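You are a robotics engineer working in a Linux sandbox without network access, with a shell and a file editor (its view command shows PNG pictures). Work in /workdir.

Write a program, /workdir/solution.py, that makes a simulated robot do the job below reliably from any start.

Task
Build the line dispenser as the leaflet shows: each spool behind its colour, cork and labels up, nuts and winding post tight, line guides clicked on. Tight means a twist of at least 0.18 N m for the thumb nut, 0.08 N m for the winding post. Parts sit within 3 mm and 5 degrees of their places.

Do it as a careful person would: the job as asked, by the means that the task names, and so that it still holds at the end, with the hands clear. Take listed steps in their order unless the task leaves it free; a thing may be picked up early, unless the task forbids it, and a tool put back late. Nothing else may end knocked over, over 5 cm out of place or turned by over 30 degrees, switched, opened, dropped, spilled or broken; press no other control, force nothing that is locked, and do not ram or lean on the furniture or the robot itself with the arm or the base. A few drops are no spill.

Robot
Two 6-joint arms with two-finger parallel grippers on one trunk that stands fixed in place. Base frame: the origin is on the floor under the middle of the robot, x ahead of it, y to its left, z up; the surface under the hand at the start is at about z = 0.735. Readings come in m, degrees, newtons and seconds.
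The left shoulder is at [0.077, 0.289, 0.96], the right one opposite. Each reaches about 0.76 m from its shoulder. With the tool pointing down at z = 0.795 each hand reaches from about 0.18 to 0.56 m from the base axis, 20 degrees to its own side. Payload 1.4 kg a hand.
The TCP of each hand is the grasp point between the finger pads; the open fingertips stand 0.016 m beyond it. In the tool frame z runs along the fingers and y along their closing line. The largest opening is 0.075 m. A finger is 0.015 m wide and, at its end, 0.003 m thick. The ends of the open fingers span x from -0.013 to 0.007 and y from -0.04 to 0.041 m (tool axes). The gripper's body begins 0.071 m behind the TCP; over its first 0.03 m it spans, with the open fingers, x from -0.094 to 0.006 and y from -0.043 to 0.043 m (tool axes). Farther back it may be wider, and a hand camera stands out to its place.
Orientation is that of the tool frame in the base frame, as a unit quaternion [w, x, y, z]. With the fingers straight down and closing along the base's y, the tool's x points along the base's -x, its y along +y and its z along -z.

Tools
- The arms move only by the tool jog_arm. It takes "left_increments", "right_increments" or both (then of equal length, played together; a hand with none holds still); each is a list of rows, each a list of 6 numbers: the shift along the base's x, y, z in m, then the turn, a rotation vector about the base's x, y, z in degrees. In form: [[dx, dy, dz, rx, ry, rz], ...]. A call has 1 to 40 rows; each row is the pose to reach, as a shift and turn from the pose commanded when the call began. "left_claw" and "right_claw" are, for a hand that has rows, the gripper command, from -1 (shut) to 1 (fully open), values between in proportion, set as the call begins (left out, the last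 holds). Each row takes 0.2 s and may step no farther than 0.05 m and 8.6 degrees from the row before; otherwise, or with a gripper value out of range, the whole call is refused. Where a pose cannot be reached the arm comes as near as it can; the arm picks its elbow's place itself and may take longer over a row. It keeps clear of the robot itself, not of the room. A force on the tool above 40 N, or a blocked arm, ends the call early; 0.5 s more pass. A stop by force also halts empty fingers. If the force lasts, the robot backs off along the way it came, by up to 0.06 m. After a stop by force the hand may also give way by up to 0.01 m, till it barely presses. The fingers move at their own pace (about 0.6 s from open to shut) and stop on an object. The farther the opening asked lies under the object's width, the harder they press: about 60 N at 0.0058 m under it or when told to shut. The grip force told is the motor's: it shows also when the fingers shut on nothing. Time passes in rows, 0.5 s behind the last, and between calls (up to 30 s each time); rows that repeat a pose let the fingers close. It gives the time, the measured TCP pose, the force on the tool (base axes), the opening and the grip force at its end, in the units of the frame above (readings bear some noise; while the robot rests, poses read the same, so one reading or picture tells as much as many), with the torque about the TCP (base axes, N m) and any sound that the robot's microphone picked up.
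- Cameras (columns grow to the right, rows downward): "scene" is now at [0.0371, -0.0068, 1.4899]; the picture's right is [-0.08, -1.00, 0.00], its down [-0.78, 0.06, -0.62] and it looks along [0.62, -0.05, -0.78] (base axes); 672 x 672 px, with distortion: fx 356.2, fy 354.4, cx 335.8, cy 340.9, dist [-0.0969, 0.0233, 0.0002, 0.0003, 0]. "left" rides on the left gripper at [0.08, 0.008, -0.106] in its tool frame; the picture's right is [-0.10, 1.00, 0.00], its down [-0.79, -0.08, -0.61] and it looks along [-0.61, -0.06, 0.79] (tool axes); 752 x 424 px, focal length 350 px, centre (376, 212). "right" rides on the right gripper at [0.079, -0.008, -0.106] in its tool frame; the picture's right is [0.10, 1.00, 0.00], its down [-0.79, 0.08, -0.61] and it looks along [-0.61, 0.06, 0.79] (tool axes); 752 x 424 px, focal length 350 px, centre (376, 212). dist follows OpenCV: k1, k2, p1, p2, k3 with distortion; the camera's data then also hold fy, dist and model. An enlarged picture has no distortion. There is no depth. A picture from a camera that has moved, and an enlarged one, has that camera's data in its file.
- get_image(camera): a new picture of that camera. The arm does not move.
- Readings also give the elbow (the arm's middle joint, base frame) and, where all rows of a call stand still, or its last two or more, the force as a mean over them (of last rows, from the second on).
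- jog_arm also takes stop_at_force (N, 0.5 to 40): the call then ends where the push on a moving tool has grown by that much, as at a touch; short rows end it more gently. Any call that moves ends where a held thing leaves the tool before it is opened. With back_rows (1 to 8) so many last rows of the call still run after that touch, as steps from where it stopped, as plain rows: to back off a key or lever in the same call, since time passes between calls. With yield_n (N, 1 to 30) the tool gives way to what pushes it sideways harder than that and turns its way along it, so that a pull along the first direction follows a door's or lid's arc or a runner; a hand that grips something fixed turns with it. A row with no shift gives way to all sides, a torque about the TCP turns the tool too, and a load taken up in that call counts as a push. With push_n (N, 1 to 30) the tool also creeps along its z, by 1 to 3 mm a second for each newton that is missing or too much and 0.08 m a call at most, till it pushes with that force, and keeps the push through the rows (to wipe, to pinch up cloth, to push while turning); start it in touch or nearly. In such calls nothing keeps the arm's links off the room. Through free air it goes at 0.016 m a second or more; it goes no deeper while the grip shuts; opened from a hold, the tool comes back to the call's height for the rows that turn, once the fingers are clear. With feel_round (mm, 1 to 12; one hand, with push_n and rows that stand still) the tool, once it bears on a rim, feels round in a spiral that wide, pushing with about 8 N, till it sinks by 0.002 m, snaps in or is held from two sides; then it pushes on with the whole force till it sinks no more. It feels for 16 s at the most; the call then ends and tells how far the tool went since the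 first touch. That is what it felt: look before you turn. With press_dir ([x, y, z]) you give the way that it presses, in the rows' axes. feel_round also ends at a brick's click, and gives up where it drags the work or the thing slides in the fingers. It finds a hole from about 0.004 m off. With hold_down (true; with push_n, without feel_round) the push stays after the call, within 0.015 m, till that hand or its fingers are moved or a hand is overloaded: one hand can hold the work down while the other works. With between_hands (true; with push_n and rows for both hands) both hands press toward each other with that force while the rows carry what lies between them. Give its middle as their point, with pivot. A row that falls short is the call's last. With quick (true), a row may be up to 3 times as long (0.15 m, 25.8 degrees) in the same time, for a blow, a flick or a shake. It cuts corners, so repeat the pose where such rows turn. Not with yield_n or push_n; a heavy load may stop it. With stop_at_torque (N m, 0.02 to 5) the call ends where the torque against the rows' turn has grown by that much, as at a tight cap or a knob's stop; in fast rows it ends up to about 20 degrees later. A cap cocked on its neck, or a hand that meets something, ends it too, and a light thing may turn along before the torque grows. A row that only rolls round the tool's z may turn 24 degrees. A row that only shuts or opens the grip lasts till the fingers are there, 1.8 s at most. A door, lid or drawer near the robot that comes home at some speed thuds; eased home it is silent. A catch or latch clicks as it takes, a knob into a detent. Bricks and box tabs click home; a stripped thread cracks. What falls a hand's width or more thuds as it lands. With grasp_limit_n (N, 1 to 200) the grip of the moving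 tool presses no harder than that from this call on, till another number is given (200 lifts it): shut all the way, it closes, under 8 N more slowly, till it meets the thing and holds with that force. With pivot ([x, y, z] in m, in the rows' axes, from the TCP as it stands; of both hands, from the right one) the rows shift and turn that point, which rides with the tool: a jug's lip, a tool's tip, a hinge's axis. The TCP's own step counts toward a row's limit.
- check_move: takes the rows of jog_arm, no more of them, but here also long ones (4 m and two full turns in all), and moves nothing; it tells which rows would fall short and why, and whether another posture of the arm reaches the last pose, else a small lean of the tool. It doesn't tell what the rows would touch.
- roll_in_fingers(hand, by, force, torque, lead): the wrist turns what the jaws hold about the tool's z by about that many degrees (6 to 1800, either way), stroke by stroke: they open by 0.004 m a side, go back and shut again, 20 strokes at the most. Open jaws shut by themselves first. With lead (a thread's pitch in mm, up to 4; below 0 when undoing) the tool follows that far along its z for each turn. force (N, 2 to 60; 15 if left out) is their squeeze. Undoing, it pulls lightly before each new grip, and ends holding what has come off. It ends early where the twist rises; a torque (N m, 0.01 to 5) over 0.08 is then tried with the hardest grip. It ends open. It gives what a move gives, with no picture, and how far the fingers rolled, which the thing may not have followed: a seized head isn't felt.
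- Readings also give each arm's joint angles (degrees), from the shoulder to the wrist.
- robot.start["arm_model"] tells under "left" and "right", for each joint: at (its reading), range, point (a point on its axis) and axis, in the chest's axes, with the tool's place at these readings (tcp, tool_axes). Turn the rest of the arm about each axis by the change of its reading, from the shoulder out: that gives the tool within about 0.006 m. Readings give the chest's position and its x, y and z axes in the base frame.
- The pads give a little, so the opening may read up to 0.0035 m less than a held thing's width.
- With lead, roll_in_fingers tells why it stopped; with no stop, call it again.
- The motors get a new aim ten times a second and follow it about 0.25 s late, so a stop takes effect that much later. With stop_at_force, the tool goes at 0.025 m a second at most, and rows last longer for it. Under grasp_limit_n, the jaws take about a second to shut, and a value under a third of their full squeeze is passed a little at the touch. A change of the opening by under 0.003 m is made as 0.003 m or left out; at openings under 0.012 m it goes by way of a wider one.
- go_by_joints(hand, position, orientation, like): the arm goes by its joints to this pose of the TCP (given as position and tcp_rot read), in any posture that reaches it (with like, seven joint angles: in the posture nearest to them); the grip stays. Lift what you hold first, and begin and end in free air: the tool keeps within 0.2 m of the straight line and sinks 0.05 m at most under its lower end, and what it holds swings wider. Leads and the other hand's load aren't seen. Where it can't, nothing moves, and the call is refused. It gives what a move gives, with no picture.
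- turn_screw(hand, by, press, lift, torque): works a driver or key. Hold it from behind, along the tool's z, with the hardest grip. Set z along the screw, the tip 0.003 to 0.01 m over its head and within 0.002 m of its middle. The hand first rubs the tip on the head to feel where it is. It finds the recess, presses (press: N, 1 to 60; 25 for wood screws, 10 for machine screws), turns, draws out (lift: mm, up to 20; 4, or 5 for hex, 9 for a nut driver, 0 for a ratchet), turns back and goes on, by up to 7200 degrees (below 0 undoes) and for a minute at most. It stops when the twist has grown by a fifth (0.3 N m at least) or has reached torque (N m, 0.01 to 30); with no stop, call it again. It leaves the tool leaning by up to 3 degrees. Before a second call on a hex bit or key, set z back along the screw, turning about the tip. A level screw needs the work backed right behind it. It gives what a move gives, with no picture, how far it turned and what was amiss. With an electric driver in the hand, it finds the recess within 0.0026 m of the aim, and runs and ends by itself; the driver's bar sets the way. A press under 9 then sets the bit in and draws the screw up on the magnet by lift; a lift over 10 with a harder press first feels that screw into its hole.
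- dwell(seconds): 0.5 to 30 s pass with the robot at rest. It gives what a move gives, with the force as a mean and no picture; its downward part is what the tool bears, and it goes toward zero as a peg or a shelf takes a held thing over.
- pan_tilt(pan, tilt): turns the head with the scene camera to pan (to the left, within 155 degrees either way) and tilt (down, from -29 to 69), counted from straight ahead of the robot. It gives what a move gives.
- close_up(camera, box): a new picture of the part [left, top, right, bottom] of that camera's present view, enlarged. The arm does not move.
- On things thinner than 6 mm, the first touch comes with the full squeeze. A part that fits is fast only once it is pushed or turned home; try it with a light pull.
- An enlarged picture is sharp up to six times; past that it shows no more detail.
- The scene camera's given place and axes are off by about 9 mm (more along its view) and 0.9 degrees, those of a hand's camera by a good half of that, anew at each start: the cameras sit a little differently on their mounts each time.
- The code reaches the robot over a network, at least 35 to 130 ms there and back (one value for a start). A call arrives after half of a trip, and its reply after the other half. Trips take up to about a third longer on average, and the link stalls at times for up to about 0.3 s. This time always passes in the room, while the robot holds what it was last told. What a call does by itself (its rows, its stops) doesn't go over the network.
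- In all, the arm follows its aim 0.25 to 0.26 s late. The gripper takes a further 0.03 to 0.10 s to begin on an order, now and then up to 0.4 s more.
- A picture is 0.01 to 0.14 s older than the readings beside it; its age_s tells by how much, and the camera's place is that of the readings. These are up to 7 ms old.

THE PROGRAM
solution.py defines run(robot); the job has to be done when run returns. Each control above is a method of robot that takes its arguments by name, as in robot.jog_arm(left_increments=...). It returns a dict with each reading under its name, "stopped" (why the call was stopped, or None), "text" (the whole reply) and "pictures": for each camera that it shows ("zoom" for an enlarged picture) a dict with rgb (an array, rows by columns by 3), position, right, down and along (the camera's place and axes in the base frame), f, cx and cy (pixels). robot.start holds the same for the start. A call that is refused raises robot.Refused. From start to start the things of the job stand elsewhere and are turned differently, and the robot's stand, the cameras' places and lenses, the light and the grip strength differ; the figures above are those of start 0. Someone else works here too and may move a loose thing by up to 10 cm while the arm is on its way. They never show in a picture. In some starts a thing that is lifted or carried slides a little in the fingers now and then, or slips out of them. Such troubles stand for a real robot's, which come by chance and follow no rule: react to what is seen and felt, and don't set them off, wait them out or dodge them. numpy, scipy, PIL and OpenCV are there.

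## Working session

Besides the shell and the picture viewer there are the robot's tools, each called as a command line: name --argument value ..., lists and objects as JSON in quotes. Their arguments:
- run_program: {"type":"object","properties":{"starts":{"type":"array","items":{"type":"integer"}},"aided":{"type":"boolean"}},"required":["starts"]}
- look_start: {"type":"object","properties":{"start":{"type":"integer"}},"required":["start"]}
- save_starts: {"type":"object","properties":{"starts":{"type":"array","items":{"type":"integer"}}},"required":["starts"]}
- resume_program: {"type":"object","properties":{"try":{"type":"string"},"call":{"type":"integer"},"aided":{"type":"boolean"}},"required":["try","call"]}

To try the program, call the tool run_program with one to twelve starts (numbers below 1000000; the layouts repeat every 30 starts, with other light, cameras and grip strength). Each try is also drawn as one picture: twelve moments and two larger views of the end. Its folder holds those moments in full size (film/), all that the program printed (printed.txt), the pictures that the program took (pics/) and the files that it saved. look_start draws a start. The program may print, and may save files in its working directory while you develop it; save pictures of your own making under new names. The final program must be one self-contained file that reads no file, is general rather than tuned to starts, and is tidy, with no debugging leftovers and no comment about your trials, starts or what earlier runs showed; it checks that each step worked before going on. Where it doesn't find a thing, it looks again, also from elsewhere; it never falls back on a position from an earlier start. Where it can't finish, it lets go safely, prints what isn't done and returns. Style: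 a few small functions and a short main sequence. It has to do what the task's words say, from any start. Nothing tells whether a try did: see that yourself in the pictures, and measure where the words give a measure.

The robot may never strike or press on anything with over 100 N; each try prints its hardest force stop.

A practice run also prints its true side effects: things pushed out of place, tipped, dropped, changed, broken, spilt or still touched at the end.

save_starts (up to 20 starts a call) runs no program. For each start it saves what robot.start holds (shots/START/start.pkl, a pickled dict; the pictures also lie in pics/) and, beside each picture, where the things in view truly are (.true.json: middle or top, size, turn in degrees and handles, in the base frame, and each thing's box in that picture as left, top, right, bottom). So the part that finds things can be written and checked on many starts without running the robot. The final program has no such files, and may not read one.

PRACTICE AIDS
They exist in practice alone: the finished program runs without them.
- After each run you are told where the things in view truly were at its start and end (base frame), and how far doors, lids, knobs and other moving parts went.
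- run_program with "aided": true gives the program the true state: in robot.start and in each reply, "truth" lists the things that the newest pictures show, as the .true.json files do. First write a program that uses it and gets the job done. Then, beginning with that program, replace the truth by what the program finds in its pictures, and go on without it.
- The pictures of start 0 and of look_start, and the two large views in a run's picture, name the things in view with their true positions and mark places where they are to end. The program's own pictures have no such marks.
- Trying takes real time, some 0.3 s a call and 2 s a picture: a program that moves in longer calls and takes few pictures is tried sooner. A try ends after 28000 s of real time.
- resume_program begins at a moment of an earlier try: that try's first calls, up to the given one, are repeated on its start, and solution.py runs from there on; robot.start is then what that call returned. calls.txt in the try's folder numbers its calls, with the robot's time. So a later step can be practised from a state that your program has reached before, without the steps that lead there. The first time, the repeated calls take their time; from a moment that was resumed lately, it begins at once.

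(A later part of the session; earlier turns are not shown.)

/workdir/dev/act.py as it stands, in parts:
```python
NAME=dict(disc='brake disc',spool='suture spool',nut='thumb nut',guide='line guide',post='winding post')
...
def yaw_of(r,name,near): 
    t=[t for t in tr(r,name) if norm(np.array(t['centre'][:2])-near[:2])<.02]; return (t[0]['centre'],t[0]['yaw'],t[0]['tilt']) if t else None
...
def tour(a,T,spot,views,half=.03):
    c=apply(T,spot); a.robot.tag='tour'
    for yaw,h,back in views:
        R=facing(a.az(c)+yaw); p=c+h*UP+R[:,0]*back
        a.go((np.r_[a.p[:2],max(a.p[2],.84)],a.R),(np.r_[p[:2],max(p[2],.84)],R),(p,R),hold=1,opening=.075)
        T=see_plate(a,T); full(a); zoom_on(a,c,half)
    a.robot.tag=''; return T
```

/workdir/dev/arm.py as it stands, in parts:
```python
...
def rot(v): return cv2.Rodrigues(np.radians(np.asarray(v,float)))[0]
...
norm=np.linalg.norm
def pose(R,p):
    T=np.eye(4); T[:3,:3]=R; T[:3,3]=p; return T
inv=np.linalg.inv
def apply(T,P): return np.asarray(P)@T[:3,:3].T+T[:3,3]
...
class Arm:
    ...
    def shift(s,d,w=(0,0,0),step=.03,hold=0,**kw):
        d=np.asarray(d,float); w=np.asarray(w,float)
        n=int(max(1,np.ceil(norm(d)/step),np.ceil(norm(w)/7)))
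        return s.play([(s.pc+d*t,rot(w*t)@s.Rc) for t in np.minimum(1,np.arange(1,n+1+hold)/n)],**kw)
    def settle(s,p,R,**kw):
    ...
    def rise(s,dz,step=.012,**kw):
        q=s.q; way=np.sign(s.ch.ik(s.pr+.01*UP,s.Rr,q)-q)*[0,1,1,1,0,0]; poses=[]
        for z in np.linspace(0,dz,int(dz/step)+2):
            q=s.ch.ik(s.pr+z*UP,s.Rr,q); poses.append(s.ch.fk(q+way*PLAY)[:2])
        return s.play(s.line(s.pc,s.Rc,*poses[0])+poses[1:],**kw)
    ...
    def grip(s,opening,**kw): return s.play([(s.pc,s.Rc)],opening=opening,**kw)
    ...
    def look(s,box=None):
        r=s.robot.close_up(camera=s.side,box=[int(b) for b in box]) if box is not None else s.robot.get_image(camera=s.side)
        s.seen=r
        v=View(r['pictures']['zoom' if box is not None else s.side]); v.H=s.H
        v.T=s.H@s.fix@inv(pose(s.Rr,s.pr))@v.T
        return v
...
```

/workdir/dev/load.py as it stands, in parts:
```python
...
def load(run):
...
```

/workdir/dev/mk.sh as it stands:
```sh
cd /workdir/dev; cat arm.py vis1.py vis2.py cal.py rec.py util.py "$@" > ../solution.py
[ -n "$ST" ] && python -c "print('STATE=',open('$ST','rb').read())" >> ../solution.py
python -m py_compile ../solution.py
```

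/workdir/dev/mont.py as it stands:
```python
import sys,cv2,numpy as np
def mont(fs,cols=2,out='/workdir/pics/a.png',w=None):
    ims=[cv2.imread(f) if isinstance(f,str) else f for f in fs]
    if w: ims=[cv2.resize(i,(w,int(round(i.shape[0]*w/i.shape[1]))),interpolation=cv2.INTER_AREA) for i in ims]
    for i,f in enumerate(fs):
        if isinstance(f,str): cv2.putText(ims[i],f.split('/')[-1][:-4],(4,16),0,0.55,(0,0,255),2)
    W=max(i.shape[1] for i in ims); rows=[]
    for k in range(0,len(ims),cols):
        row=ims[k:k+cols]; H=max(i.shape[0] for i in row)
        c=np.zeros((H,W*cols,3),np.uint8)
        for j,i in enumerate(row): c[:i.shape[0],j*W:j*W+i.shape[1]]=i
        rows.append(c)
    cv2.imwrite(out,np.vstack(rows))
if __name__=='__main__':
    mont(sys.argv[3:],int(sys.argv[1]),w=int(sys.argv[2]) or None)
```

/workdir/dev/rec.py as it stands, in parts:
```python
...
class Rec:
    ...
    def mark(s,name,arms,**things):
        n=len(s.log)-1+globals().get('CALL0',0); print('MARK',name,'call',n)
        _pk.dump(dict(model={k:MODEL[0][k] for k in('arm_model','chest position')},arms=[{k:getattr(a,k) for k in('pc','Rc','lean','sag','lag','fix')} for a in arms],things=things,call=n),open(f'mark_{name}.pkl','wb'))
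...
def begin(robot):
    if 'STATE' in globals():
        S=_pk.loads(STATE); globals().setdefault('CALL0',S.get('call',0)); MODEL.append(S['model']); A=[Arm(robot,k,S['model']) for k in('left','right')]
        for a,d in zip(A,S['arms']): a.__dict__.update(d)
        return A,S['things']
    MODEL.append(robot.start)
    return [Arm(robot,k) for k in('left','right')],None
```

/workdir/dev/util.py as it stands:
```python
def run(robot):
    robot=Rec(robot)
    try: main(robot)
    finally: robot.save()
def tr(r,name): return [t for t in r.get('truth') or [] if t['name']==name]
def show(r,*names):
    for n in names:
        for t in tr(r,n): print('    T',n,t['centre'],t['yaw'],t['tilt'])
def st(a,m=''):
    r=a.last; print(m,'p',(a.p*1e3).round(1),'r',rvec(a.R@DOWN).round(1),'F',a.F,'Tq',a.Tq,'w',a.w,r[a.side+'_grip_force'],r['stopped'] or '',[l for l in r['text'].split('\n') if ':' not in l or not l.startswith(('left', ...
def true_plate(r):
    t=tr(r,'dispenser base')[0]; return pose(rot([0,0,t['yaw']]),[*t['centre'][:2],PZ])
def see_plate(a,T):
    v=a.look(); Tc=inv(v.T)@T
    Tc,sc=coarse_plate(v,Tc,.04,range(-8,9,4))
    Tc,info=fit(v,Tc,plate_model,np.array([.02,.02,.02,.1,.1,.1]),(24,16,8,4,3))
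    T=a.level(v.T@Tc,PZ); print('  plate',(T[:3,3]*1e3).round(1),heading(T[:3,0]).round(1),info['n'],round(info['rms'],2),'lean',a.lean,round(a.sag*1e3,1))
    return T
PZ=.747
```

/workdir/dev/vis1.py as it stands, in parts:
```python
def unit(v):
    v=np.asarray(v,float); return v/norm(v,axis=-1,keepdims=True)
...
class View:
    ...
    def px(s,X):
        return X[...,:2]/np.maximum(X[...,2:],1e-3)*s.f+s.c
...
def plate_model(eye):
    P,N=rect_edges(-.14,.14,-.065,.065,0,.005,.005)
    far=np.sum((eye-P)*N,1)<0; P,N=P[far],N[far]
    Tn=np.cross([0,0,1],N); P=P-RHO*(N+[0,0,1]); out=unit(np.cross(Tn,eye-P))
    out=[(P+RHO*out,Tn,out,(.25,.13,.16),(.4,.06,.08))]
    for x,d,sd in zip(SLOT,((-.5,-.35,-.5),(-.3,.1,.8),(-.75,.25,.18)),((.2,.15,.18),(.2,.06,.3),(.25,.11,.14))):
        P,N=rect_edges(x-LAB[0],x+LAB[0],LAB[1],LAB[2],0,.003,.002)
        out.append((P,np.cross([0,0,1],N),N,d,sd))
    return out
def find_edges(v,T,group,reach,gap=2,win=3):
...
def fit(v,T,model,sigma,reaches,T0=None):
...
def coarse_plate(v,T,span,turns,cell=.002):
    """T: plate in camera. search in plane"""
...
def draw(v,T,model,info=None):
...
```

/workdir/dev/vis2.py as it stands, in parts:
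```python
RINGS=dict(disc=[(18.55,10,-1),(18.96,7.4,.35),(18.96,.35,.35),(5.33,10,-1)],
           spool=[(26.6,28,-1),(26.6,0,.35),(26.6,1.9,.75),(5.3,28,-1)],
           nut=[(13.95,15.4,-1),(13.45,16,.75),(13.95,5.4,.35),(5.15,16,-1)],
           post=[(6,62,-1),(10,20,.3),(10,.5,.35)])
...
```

```bash
cd /workdir/runs/019_start9; cat printed.txt | cut -c1-200
```

```text
plate 111 0.23 e [0.75 0.22 3.57] [-0.14  0.28] 1.2 [-2.15  0.48  0.  ]
0 p [274.3 -29.6 776.6] r [ -2.4   0.6 117.9] F [ 0.4 -0.5  1.7] Tq [0.03 0.07 0.03] w 0.0132 50.9  ['stops so far: 1']
[-11.53 -23.55   7.87] ([0.281, -0.036, 0.772], -62.0, 2)
4 p [273.4 -28.6 774.9] r [ -2.4   0.6 118.1] F [1.  0.  5.9] Tq [ 0.    0.01 -0.02] w 0.0132 51.6  ['stops so far: 1']
[-12.83 -23.9    6.17] ([0.28, -0.035, 0.771], -62.0, 2)
8 p [273.3 -28.5 774.1] r [ -2.2   0.8 118.4] F [-1.9 -1.3 10.1] Tq [ 0.01  0.04 -0.07] w 0.0132 51.1  ['stops so far: 1']
[-12.97 -23.99   5.37] ([0.28, -0.035, 0.771], -61.0, 2)
12 p [272.5 -29.  766.9] r [ -2.1   0.9 118.5] F [ 0.2  1.6 11.2] Tq [ 0.07  0.08 -0.1 ] w 0.0132 50.5  ['heard: snap', 'stops so far: 1']
[-12.89 -24.98  -1.83] ([0.28, -0.035, 0.763], -61.0, 2)
16 p [272.4 -29.2 766.2] r [ -2.1   0.9 118.5] F [-0.2 -0.6 20. ] Tq [ 0.06  0.09 -0.09] w 0.0132 50.9  ['stops so far: 1']
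[-12.76 -25.16  -2.53] ([0.28, -0.035, 0.763], -61.0, 2)
20 p [272.1 -29.3 765.8] r [ -1.9   1.  118.5] F [ 0.1  1.1 22.5] Tq [-0.02  0.12 -0.07] w 0.0132 50.9  ['stops so far: 1']
[-12.81 -25.53  -2.93] ([0.28, -0.035, 0.763], -61.0, 2)
25 p [271.3 -30.3 764.4] r [ -1.9   1.3 118.6] F [-1.6 -0.5 28.4] Tq [ 0.04  0.   -0.06] w 0.0132 50.6  ['stops so far: 1']
[-12.23 -26.76  -4.33] ([0.28, -0.035, 0.763], -61.0, 2)
30 p [268.7 -32.5 760.5] r [ -2.1   2.1 118.6] F [ 0.   0.7 30.7] Tq [0.   0.04 0.02] w 0.0132 51.1  ['stops so far: 1']
[-11.26 -30.27  -8.2 ] ([0.28, -0.035, 0.763], -61.0, 1)
    T line guide [0.403, -0.222, 0.755] -78.0 0
    T line guide [0.28, -0.035, 0.763] -61.0 0
    T line guide [0.411, -0.325, 0.755] -81.0 0
MARK on call 435
  plate [303.6 -33.4 747. ] -63.7 182 0.1 lean [-2.22  0.17  0.  ] -1.5
  plate [303.8 -33.3 747. ] -64.0 186 0.35 lean [-2.44  0.78  0.  ] -0.6
  plate [304.8 -33.  747. ] -63.9 166 0.14 lean [-2.58  0.86  0.  ] -1.2
  plate [305.6 -32.8 747. ] -64.0 201 0.11 lean [-2.25  1.47  0.  ] -1.4
  plate [305.8 -33.4 747. ] -64.0 140 0.17 lean [-1.76  1.63  0.  ] -1.1
  plate [303.5 -32.4 747. ] -63.4 205 0.09 lean [-2.31  1.07  0.  ] -1.7
  plate [302.8 -32.8 747. ] -63.5 210 0.22 lean [-2.25  0.73  0.  ] -0.8
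```

```bash
cd /workdir/dev; cat > gcal.py <<'E'
for f in('arm','vis1','vis2','load'): exec(open(f+'.py').read())
from scipy.optimize import least_squares
from mont import mont
def views(run,tag,T0):
    log,P=load(run); out=[]
    for i,e in enumerate(P):
        if e['tag']==tag and e['kind']=='zoom':
            v=View(pic(P[i-1])); z=View(pic(e))
            Tc,sc=coarse_plate(v,inv(v.T)@T0,.04,range(-8,9,4))
            Tc,info=fit(v,Tc,plate_model,np.array([.02,.02,.02,.1,.1,.1]),(24,16,8,4,3,2))
            out.append((z,inv(z.T)@v.T@Tc)); print(info['n'],round(info['rms'],2),np.sqrt(np.diag(info['cov']))*1e3)
    return out
def box(eye,par):
    a,b,h,r=par; lo,hi=np.array([-a+r,-b+r,r]),np.array([a-r,b-r,h-r]); P,Tn,N=[],[],[]
    front=lambda k,s:eye[k]>hi[k] if s else eye[k]<lo[k]
    for k in range(3):
        i,j=(k+1)%3,(k+2)%3
        for s in(0,1):
            for t in(0,1):
                if front(i,s)!=front(j,t):
                    for u in np.linspace(.04,.96,20):
                        p=np.zeros(3); p[[k,i,j]]=lo[k]+(hi[k]-lo[k])*u,(lo,hi)[s][i],(lo,hi)[t][j]
                        n=unit(np.cross(np.eye(3)[k],eye-p)); n*=np.sign(n@(p-(lo+hi)/2))
                        P.append(p+r*n); Tn.append(np.eye(3)[k]); N.append(n)
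    return np.array(P),np.array(Tn),np.array(N)
if __name__=='__main__':
    V=views(19,'tour',pose(rot([0,0,-63]),[.307,-.035,.747]))
    x=np.array([9,7,22,1,-11.75,-24.1,2.]); 
    G=lambda x:pose(rot([0,0,x[6]]),[x[4]*1e-3,x[5]*1e-3,0])
    for it,reach in enumerate((14,8,5,4)):
        obs=[]
        for z,Tc in V:
            T=Tc@G(x); P,Tn,N=box(inv(T)[:3,3],x[:4]*1e-3)
            Pk,uv,n,d=find_edges(z,T,(P,Tn,N,(-.9,0,0),(.33,.3,.5)),reach)
            idx=[np.argmin(norm(P-p,axis=1)) for p in Pk]; obs.append((idx,uv,n,inv(T)[:3,3]))
        def res(y):
            out=[]
            for k,((z,Tc),(idx,uv,n,eye)) in enumerate(zip(V,obs)):
                P=box(eye,y[:4]*1e-3)[0]
                if len(P)<=max(idx): P=np.vstack([P,P])
                out.append(np.sum((z.px(apply(Tc@G(y),P[idx]))+y[7+2*k:9+2*k]-uv)*n,1))
            return np.r_[np.concatenate(out),y[7:]/1.]
        s=least_squares(res,np.r_[x[:7],np.zeros(2*len(V))],loss='cauchy',f_scale=.5); x=s.x; print(x,np.median(abs(s.fun)))
    ims=[]
    for k,((z,Tc),(idx,uv,n,eye)) in enumerate(zip(V,obs)):
        im=np.clip(z.rgb[:,:,::-1]*1.4,0,255).astype(np.uint8).copy()
        for u in z.px(apply(Tc@G(x),box(eye,x[:4]*1e-3)[0]))+x[7+2*k:9+2*k]: cv2.circle(im,(int(u[0]*16),int(u[1]*16)),14,(0,0,255),-1,cv2.LINE_AA,4)
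        ims.append(im[:,164:588])
    mont(ims[:6],3)
E
python gcal.py
```

```text
182 0.12 [0.1  0.08 0.21 2.61 1.94 0.83]
182 0.33 [0.16 0.05 0.23 2.88 1.43 0.74]
163 0.1 [0.07 0.05 0.1  1.7  0.96 0.59]
201 0.1 [0.07 0.04 0.07 1.38 0.91 0.49]
143 0.22 [0.13 0.06 0.23 2.73 1.15 0.83]
204 0.17 [0.09 0.06 0.1  1.64 1.27 0.72]
210 0.19 [0.21 0.05 0.21 3.79 1.54 0.58]
[  8.96   6.99  22.31   1.1  -11.95 -24.16   2.31  -0.18   0.02   0.71  -0.     0.83  -0.61  -0.05  -1.17  -2.02  -3.17   0.82  -1.04  -0.94  -0.18] 0.2076062226676234
[  8.96   6.99  22.31   1.11 -11.95 -24.25   2.34  -0.66  -0.3    0.21   0.04   0.42  -0.22   0.32  -0.68  -1.52  -2.81   0.68  -0.53  -1.63  -0.19] 0.19405393661787834
[  8.97   7.    22.29   1.12 -11.95 -24.22   2.36  -0.52  -0.2    0.29   0.04   0.51  -0.36   0.33  -0.89  -1.73  -2.87   0.67  -0.69  -1.31  -0.17] 0.20951381458554746
[  8.97   7.    22.31   1.13 -11.94 -24.23   2.36  -0.56  -0.2    0.24   0.08   0.54  -0.35   0.42  -0.91  -1.64  -2.89   0.72  -0.66  -1.32  -0.16] 0.20140568753606072
```

View /workdir/pics/a.png

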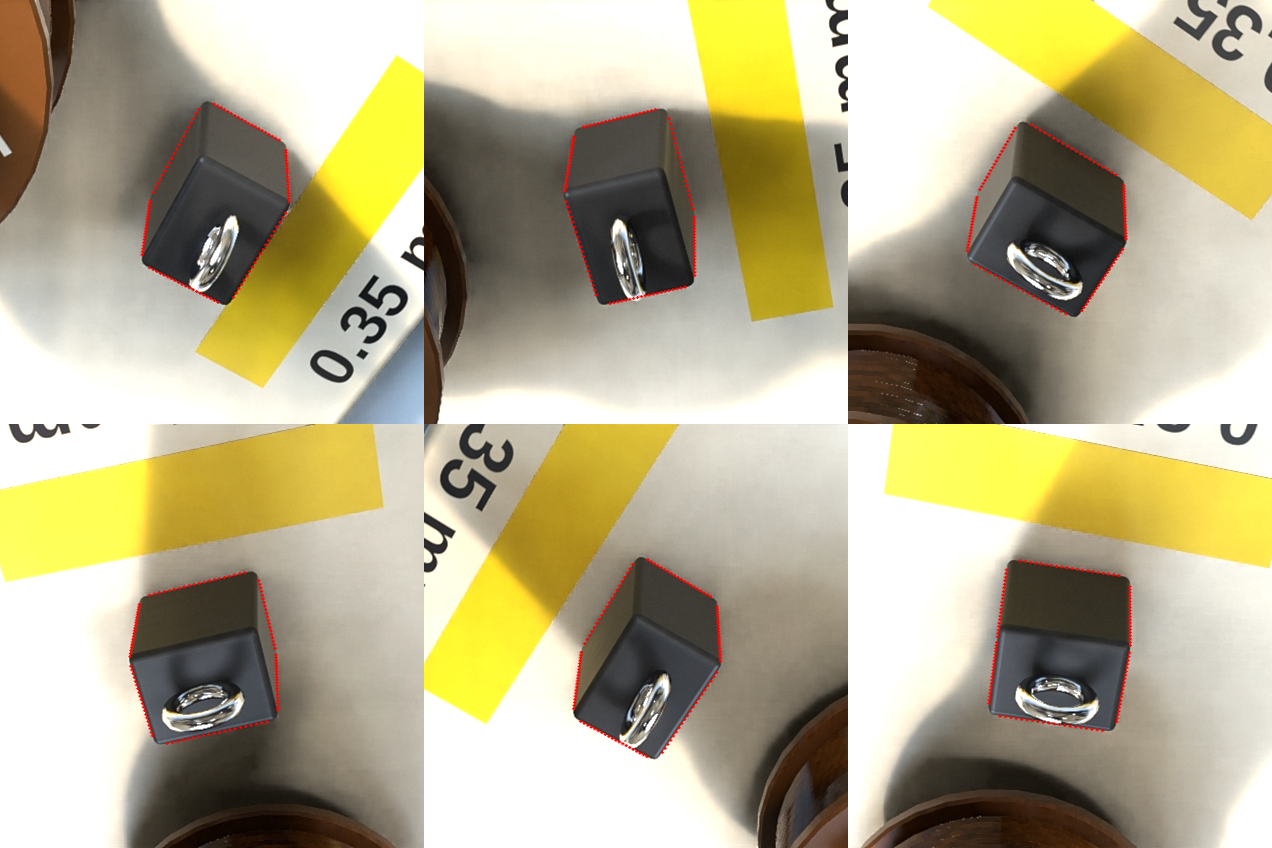

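```bash
cd /workdir/dev; cat > pcal.py <<'E'
for f in('arm','vis1','vis2','load'): exec(open(f+'.py').read())
from mont import mont
log,P=load(18)
Z=[e for e in P if e['kind']=='zoom'][-5:]
ims=[]
for e in Z[1:]:
    im=cv2.imread(e['file'])[:,226:526]; im=cv2.resize(im,None,fx=1.6,fy=1.6,interpolation=cv2.INTER_CUBIC); ims.append(im); print(e['file'],e['pic']['f'])
mont(ims,4)
E
python pcal.py
```

```text
/workdir/runs/018_start9/pics/507_zoom.png 833.2
/workdir/runs/018_start9/pics/511_zoom.png 1177.0
/workdir/runs/018_start9/pics/516_zoom.png 828.5
/workdir/runs/018_start9/pics/534_zoom.png 882.8
```

View /workdir/pics/a.png

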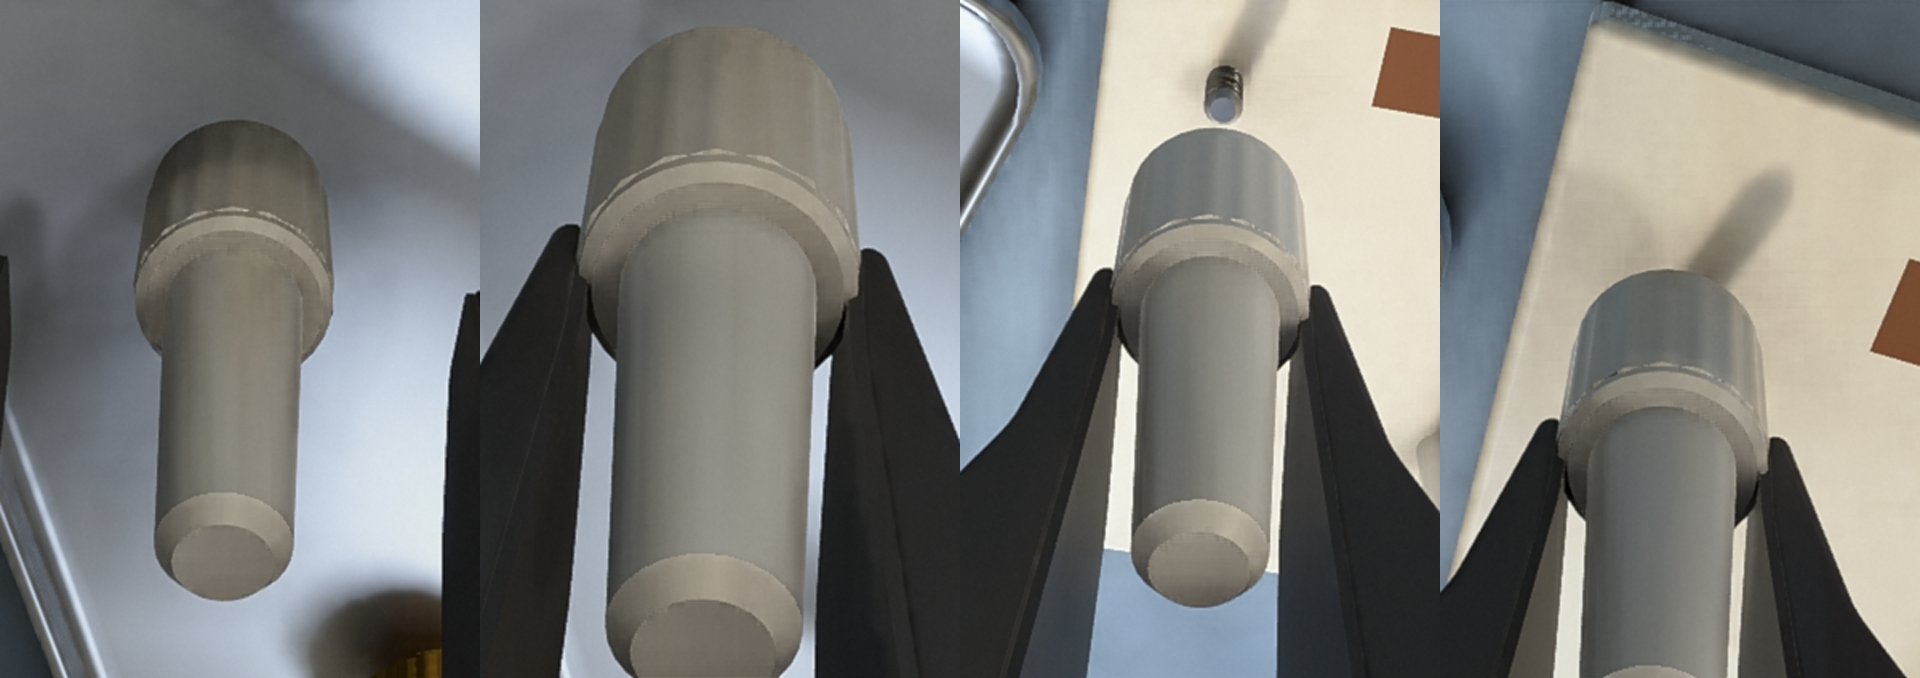

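```bash
cd /workdir/dev; cat > e17.py <<'E'
def main(robot):
    (L,R),W=begin(robot); T=W['T']; a=R; G=W['G']; kind='post'
    d=T[:3,:3]@[-.015,.035,0]
    a.settle(a.p+d-.01*UP,a.R)
    for i in range(6):
        a.shift([0,0,-.005],step=.003,hold=1); a.look(); t=yaw_of(a.seen,NAME[kind],a.p); st(a); print(t)
        if t[0][2]<.7785: break
    a.grip(.04); a.rise(.06); a.look(); t=yaw_of(a.seen,NAME[kind],a.p); print(t)
    spot=apply(inv(T),a.p); spot[2]=.03; print(spot)
    robot.mark('on',(L,R),T=T)
    tour(a,T,spot,[(0,.06,.0),(45,.06,.01),(90,.06,0),(-45,.06,0),(-90,.06,0),(-20,.10,.03),(20,.05,.04)],.045)
E
ST=../runs/018_start9/mark_post2.pkl sh mk.sh act.py e17.py
```

```text
(no output)
```

resume_program --try "018_start9" --call 480 --aided true

```text
start 9: the program ran to its end; ended at 691 s after 38 calls; force stops 0; side effects: none; picture: runs/020_start9/film.png
truly, at the start (base frame, m): dispenser base middle [0.497, 0.045, 0.769], turned -88.0 degrees; brake disc middle [0.627, -0.074, 0.74], turned -98.0 degrees; suture spool middle [0.54, 0.329, 0.749], turned -106.0 degrees; brake disc middle [0.547, 0.414, 0.74], turned 177.0 degrees; suture spool middle [0.583, 0.241, 0.749], turned -64.0 degrees; brake disc middle [0.665, 0.056, 0.74], turned -173.0 degrees; suture spool middle [0.41, 0.252, 0.749], turned -52.0 degrees; thumb nut middle [0.496, -0.213, 0.747], turned 3.0 degrees; line guide middle [0.406, -0.217, 0.755], turned -79.0 degrees; thumb nut middle [0.499, -0.283, 0.747], turned 3.0 degrees; line guide middle [0.408, -0.269, 0.755], turned -99.0 degrees; thumb nut middle [0.502, -0.353, 0.747], turned 3.0 degrees; line guide middle [0.411, -0.321, 0.755], turned -82.0 degrees; winding post middle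 [0.418, -0.372, 0.77], turned 3.0 degrees; fittings tray middle [0.449, -0.29, 0.74], turned -87.0 degrees
truly, at the end (base frame, m): dispenser base middle [0.307, -0.035, 0.769], turned -63.0 degrees; brake disc middle [0.627, -0.074, 0.74], turned -98.0 degrees; suture spool middle [0.54, 0.329, 0.749], turned -106.0 degrees; suture spool middle [0.583, 0.241, 0.749], turned -64.0 degrees; brake disc middle [0.665, 0.056, 0.74], turned -173.0 degrees; suture spool middle [0.327, -0.012, 0.771], turned -93.0 degrees; thumb nut middle [0.493, -0.216, 0.747], turned 4.0 degrees; line guide middle [0.403, -0.222, 0.755], turned -78.0 degrees; thumb nut middle [0.327, -0.012, 0.793], turned 29.0 degrees; line guide middle [0.298, -0.062, 0.756], turned 164.0 degrees; thumb nut middle [0.503, -0.355, 0.747], turned 4.0 degrees; winding post middle [0.352, -0.134, 0.778], turned 53.0 degrees; fittings tray middle [0.448, -0.294, 0.74], turned -86.0 degrees
 p [ 353.3 -128.4  789.9] r [-0.8 -0.3 39.8] F [ 0.5 -0.1  2. ] Tq [0.02 0.04 0.01] w 0.0187 27.1  ['stops so far: 1']
([0.351, -0.135, 0.789], 53.0, 2)
 p [ 353.5 -128.1  783.9] r [-0.8 -0.3 39.8] F [0.1 0.2 2.3] Tq [0.04 0.04 0.03] w 0.0187 27.1  ['stops so far: 1']
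([0.351, -0.135, 0.783], 53.0, 2)
 p [ 353.3 -128.3  779.3] r [-0.8 -0.3 39.8] F [ 0.6 -1.2  1.4] Tq [0.05 0.1  0.  ] w 0.0187 26.3  ['stops so far: 1']
([0.351, -0.135, 0.778], 53.0, 2)
([0.352, -0.134, 0.778], 53.0, 0)
[0.11 0.   0.03]
MARK on call 490
  plate [306.5 -33.5 747. ] -63.9 182 0.14 lean [-2.45  0.72  0.  ] -0.2
  plate [301.8 -32.3 747. ] -63.4 185 0.26 lean [-3.13  2.22  0.  ] 1.2
  plate [303.5 -32.3 747. ] -63.4 227 0.18 lean [-2.06  0.47  0.  ] -0.9
  plate [306.9 -37.3 747. ] -63.5 70 0.16 lean [-2.62  2.43  0.  ] 1.1
  plate [307.3 -34.1 747. ] -63.9 81 0.13 lean [-1.47  1.77  0.  ] -0.3
  plate [305.1 -33.1 747. ] -63.4 175 0.14 lean [-2.1  1.   0. ] -0.9
  plate [305.1 -32.4 747. ] -63.3 179 0.07 lean [-2.31  0.5   0.  ] 0.1
```

```bash
cd /workdir/dev; cat > pcal.py <<'E'
exec(open('gcal.py').read().split("if __name__")[0])
V=views(20,'tour',pose(rot([0,0,-63]),[.307,-.035,.747]))
def post(eye,p):
    rf,hf,rc,hc,rs,hs,rt,ht=p
    RINGS['post']=[(rf,0,.35),(rc,hc,.3),(rs,hs,-.2),(rt,ht,-1),(rf,hf,.5)]
    P,Tn=[],[]; toward=np.arctan2(eye[1],eye[0]); ids=[]
    for k,(r,z,arc) in enumerate(RINGS['post']):
        a=np.linspace(-1,1,48,endpoint=False)*np.pi; a=a[np.cos(a)>=arc]+toward
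        out=np.c_[np.cos(a),np.sin(a),0*a]; P.append((out*r+z*UP)*1e-3); Tn.append(np.cross(UP,out)); ids+=[k]*len(a)
    for r,z0,z1 in[(rs,hc+8,hs-1),(rf,1,hf-1)]:
        k+=1
        for a in toward+np.array([-1,1])*np.arccos(min(1,r*1e-3/norm(eye[:2]))):
            z=np.linspace(z0,z1,14); P.append((np.outer(z,UP)+[r*np.cos(a),r*np.sin(a),0])*1e-3); Tn.append(np.tile(UP,(len(z),1))); ids+=[k]*len(z)
    P,Tn=np.vstack(P),np.vstack(Tn); return P,Tn,unit(np.cross(Tn,eye-P)),np.array(ids)
import sys
c=apply(inv(pose(rot([0,0,-63]),[.307,-.035,.747])),[.352,-.134,.747])*1e3
x=np.r_[[9.8,17,9.3,19.5,6,60,4.2,62],c[:2]]
G=lambda x:pose(np.eye(3),[x[8]*1e-3,x[9]*1e-3,0]); off=np.zeros(2*len(V))
for it,reach in enumerate((8,6,4,3,3)[:int(sys.argv[1])]):
    obs=[]
    for k,(z,Tc) in enumerate(V):
        T=Tc@G(x); P,Tn,N,ids=post(inv(T)[:3,3],x[:8]); c0=z.c.copy(); z.c=c0+off[2*k:2*k+2]
        Pk,uv,n,d=find_edges(z,T,(P,Tn,N,0,1e3),reach); z.c=c0
        idx=[np.argmin(norm(P-p,axis=1)) for p in Pk]; obs.append((idx,uv,n,inv(T)[:3,3]))
    def res(y):
        out=[]
        for k,((z,Tc),(idx,uv,n,eye)) in enumerate(zip(V,obs)):
            P=post(eye,y[:8])[0]
            out.append(np.sum((z.px(apply(Tc@G(y),P[idx]))+y[10+2*k:12+2*k]-uv)*n,1))
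        return np.r_[np.concatenate(out),y[10:]/1.]
    s=least_squares(res,np.r_[x[:10],off],loss='cauchy',f_scale=max(.5,reach/5)); x=s.x; off=x[10:]; print(x,np.median(abs(s.fun)))
ims=[]
for k,(z,Tc) in enumerate(V):
    im=cv2.resize(np.clip(z.rgb[:,:,::-1]*1.1,0,255).astype(np.uint8),None,fx=1.5,fy=1.5); T=Tc@G(x)
    for u in z.px(apply(T,post(inv(T)[:3,3],x[:8])[0]))+off[2*k:2*k+2]: u=(u+.5)*1.5-.5; cv2.circle(im,(int(u[0]*16),int(u[1]*16)),14,(0,0,255),-1,cv2.LINE_AA,4)
    ims.append(im[60:580,414:714])
mont(ims[:6],6)
E
python pcal.py 5
```

```text
182 0.16 [0.06 0.04 0.11 1.65 0.95 0.49]
180 0.26 [0.38 0.04 0.22 4.87 2.4  0.54]
227 0.14 [0.22 0.08 0.13 3.85 0.95 0.49]
68 0.17 [0.2  0.2  0.5  5.85 3.16 1.88]
81 0.15 [0.16 0.2  0.52 4.14 5.21 1.73]
176 0.14 [0.07 0.06 0.13 1.69 1.25 0.63]
180 0.12 [0.27 0.11 0.25 2.31 1.16 0.69]
[  9.93  17.32  10.33  23.78   5.95  60.92   4.01  62.16 108.69  -3.99   0.43  -0.47   2.12  -2.1   -0.07  -0.26  -0.44  -0.84  -1.08  -0.4    0.15  -0.64   1.53  -2.17] 1.1821674114632894
[  9.99  17.57  10.45  24.     5.78  60.51   4.02  62.08 108.72  -3.83   0.73  -0.85   1.97  -2.59  -0.8    0.15  -0.67  -1.37   0.65  -0.12   0.12  -0.99   1.94  -2.36] 0.79482788429088
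[  9.99  17.38  10.45  23.9    5.74  60.41   4.02  62.02 108.76  -3.7    1.07  -1.46   2.52  -2.48  -0.45   0.64  -0.95  -2.26   0.5   -0.12   0.21  -1.52   2.46  -2.49] 0.6947142913489016
[  9.99  17.39  10.42  23.87   5.69  60.31   4.01  62.02 108.77  -3.61   1.15  -1.97   3.31  -2.41  -0.08   0.71  -1.32  -2.73   0.08  -0.23   0.15  -1.93   2.66  -2.78] 0.6069134980014856
[  9.99  17.45  10.37  23.76   5.64  60.23   4.01  62.03 108.77  -3.6    1.1   -2.06   3.68  -2.57  -0.06   0.71  -1.34  -2.87   0.08  -0.28   0.15  -1.99   2.69  -2.81] 0.5677605169689196
```

View /workdir/pics/a.png

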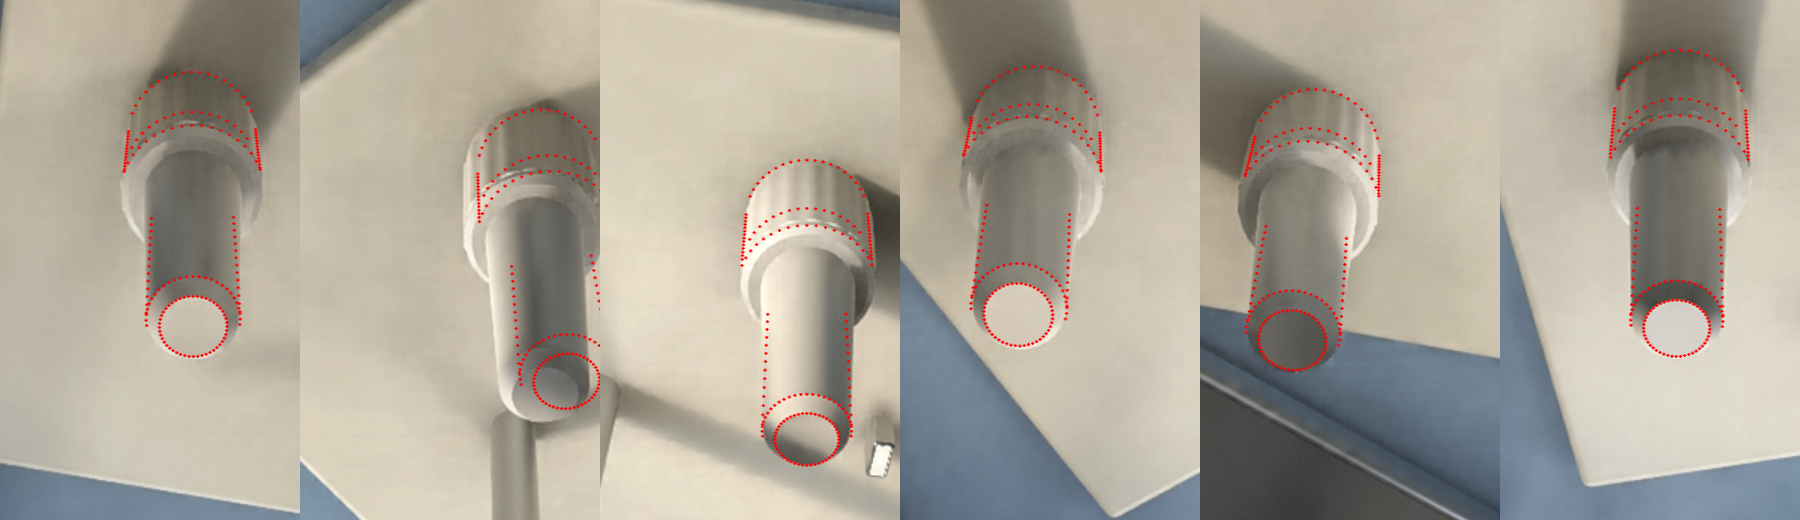

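```bash
cd /workdir/dev; cat > t10.py <<'E'
for f in('arm','vis1','vis2','load'): exec(open(f+'.py').read())
from mont import mont
log,P=load(20); T0=pose(rot([0,0,-63]),[.307,-.035,.747]); ims=[]
for i,e in enumerate(P):
    if e['tag']=='tour' and e['kind']=='zoom':
        v=View(pic(P[i-1]))
        Tc,sc=coarse_plate(v,inv(v.T)@T0,.04,range(-8,9,4))
        Tc,info=fit(v,Tc,plate_model,np.array([.02,.02,.02,.1,.1,.1]),(24,16,8,4,3,2))
        ims.append(draw(v,Tc,plate_model,info))
mont([ims[1],ims[0],ims[3],ims[4]],2)
E
python t10.py
```

```text
(no output)
```

View /workdir/pics/a.png

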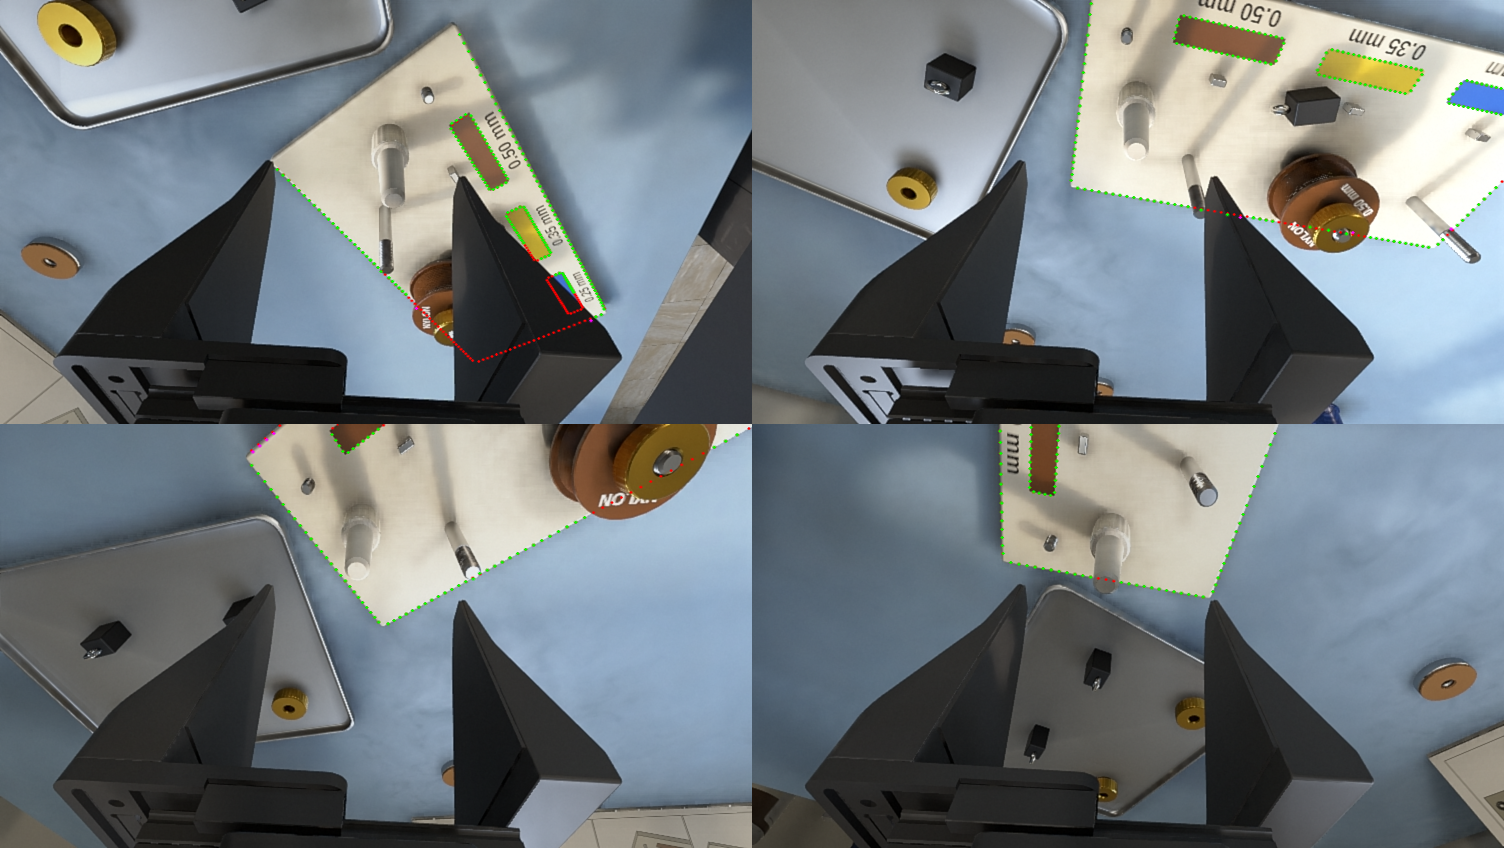

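```bash
cd /workdir/dev; sed -i 's/far=np.sum((eye-P)\*N,1)<0;/far=np.sum((eye-P)*N,1)<-.15*eye[2];/' vis1.py; python - <<'E'
s=open('pcal.py').read()
s=s.replace("rf,hf,rc,hc,rs,hs,rt,ht=p","rf,r0,rc,hc,rs,hs,rt,ht=p")
s=s.replace("(rt,ht,-1),(rf,hf,.5)]","(rt,ht,-1)]")
s=s.replace("for r,z0,z1 in[(rs,hc+8,hs-1),(rf,1,hf-1)]:","for r,r1,z0,z1 in[(r0,rs,40,hs),(rf,rf,4,22)]:")
s=s.replace("np.outer(z,UP)+[r*np.cos(a),r*np.sin(a),0]","np.outer(z,UP)+np.outer(np.linspace(r,r1,14),[np.cos(a),np.sin(a),0])")
s=s.replace("[9.8,17,9.3,19.5,6,60,4.2,62]","[10,6.2,9.3,24.3,5.6,60,4.0,62]")
s=s.replace("[.352,-.134,.747])*1e3","[.352,-.134,.747])*1e3; c[:2]=108.8,-3.6")
open('pcal.py','w').write(s)
E
python pcal.py 5 | cut -c1-200
```

```text
159 0.16 [0.16 0.05 0.2  2.21 1.   0.51]
127 0.2 [0.42 0.05 0.28 5.12 2.29 0.84]
227 0.14 [0.22 0.08 0.13 3.85 0.95 0.49]
68 0.17 [0.2  0.2  0.51 5.87 3.15 1.88]
81 0.15 [0.16 0.2  0.52 4.14 5.21 1.73]
176 0.14 [0.07 0.06 0.13 1.69 1.25 0.63]
180 0.12 [0.27 0.11 0.25 2.31 1.16 0.69]
[ 10.1    6.2    9.1   23.92   5.52  59.7    4.04  61.89 108.56  -3.69   0.35  -1.55   0.08   0.12   0.09   0.3   -1.81  -0.7   -0.14   1.11  -0.89  -0.79   1.33  -2.03] 0.5014122969540613
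[ 10.09   6.21   9.    23.84   5.53  59.81   4.03  61.94 108.58  -3.7    0.51  -1.63   0.05   0.1   -0.05   0.21  -1.77  -1.33  -0.04   0.83  -0.78  -0.98   1.35  -2.26] 0.411729824176348
[ 10.09   6.24   8.97  23.76   5.52  59.83   4.01  61.91 108.58  -3.68   0.47  -1.71   0.15   0.08  -0.07   0.2   -1.87  -1.65  -0.03   0.85  -0.81  -1.05   1.27  -2.32] 0.3104391962332793
[ 10.09   6.25   8.96  23.75   5.52  59.84   4.01  61.9  108.56  -3.68   0.35  -1.79   0.15   0.02  -0.09   0.15  -1.99  -1.67  -0.     0.93  -0.91  -1.07   1.16  -2.39] 0.25850060474973335
[ 10.09   6.25   8.95  23.74   5.52  59.84   4.01  61.9  108.56  -3.68   0.35  -1.8    0.15   0.01  -0.09   0.15  -2.    -1.67   0.01   0.95  -0.91  -1.07   1.16  -2.4 ] 0.25386027186045756
```

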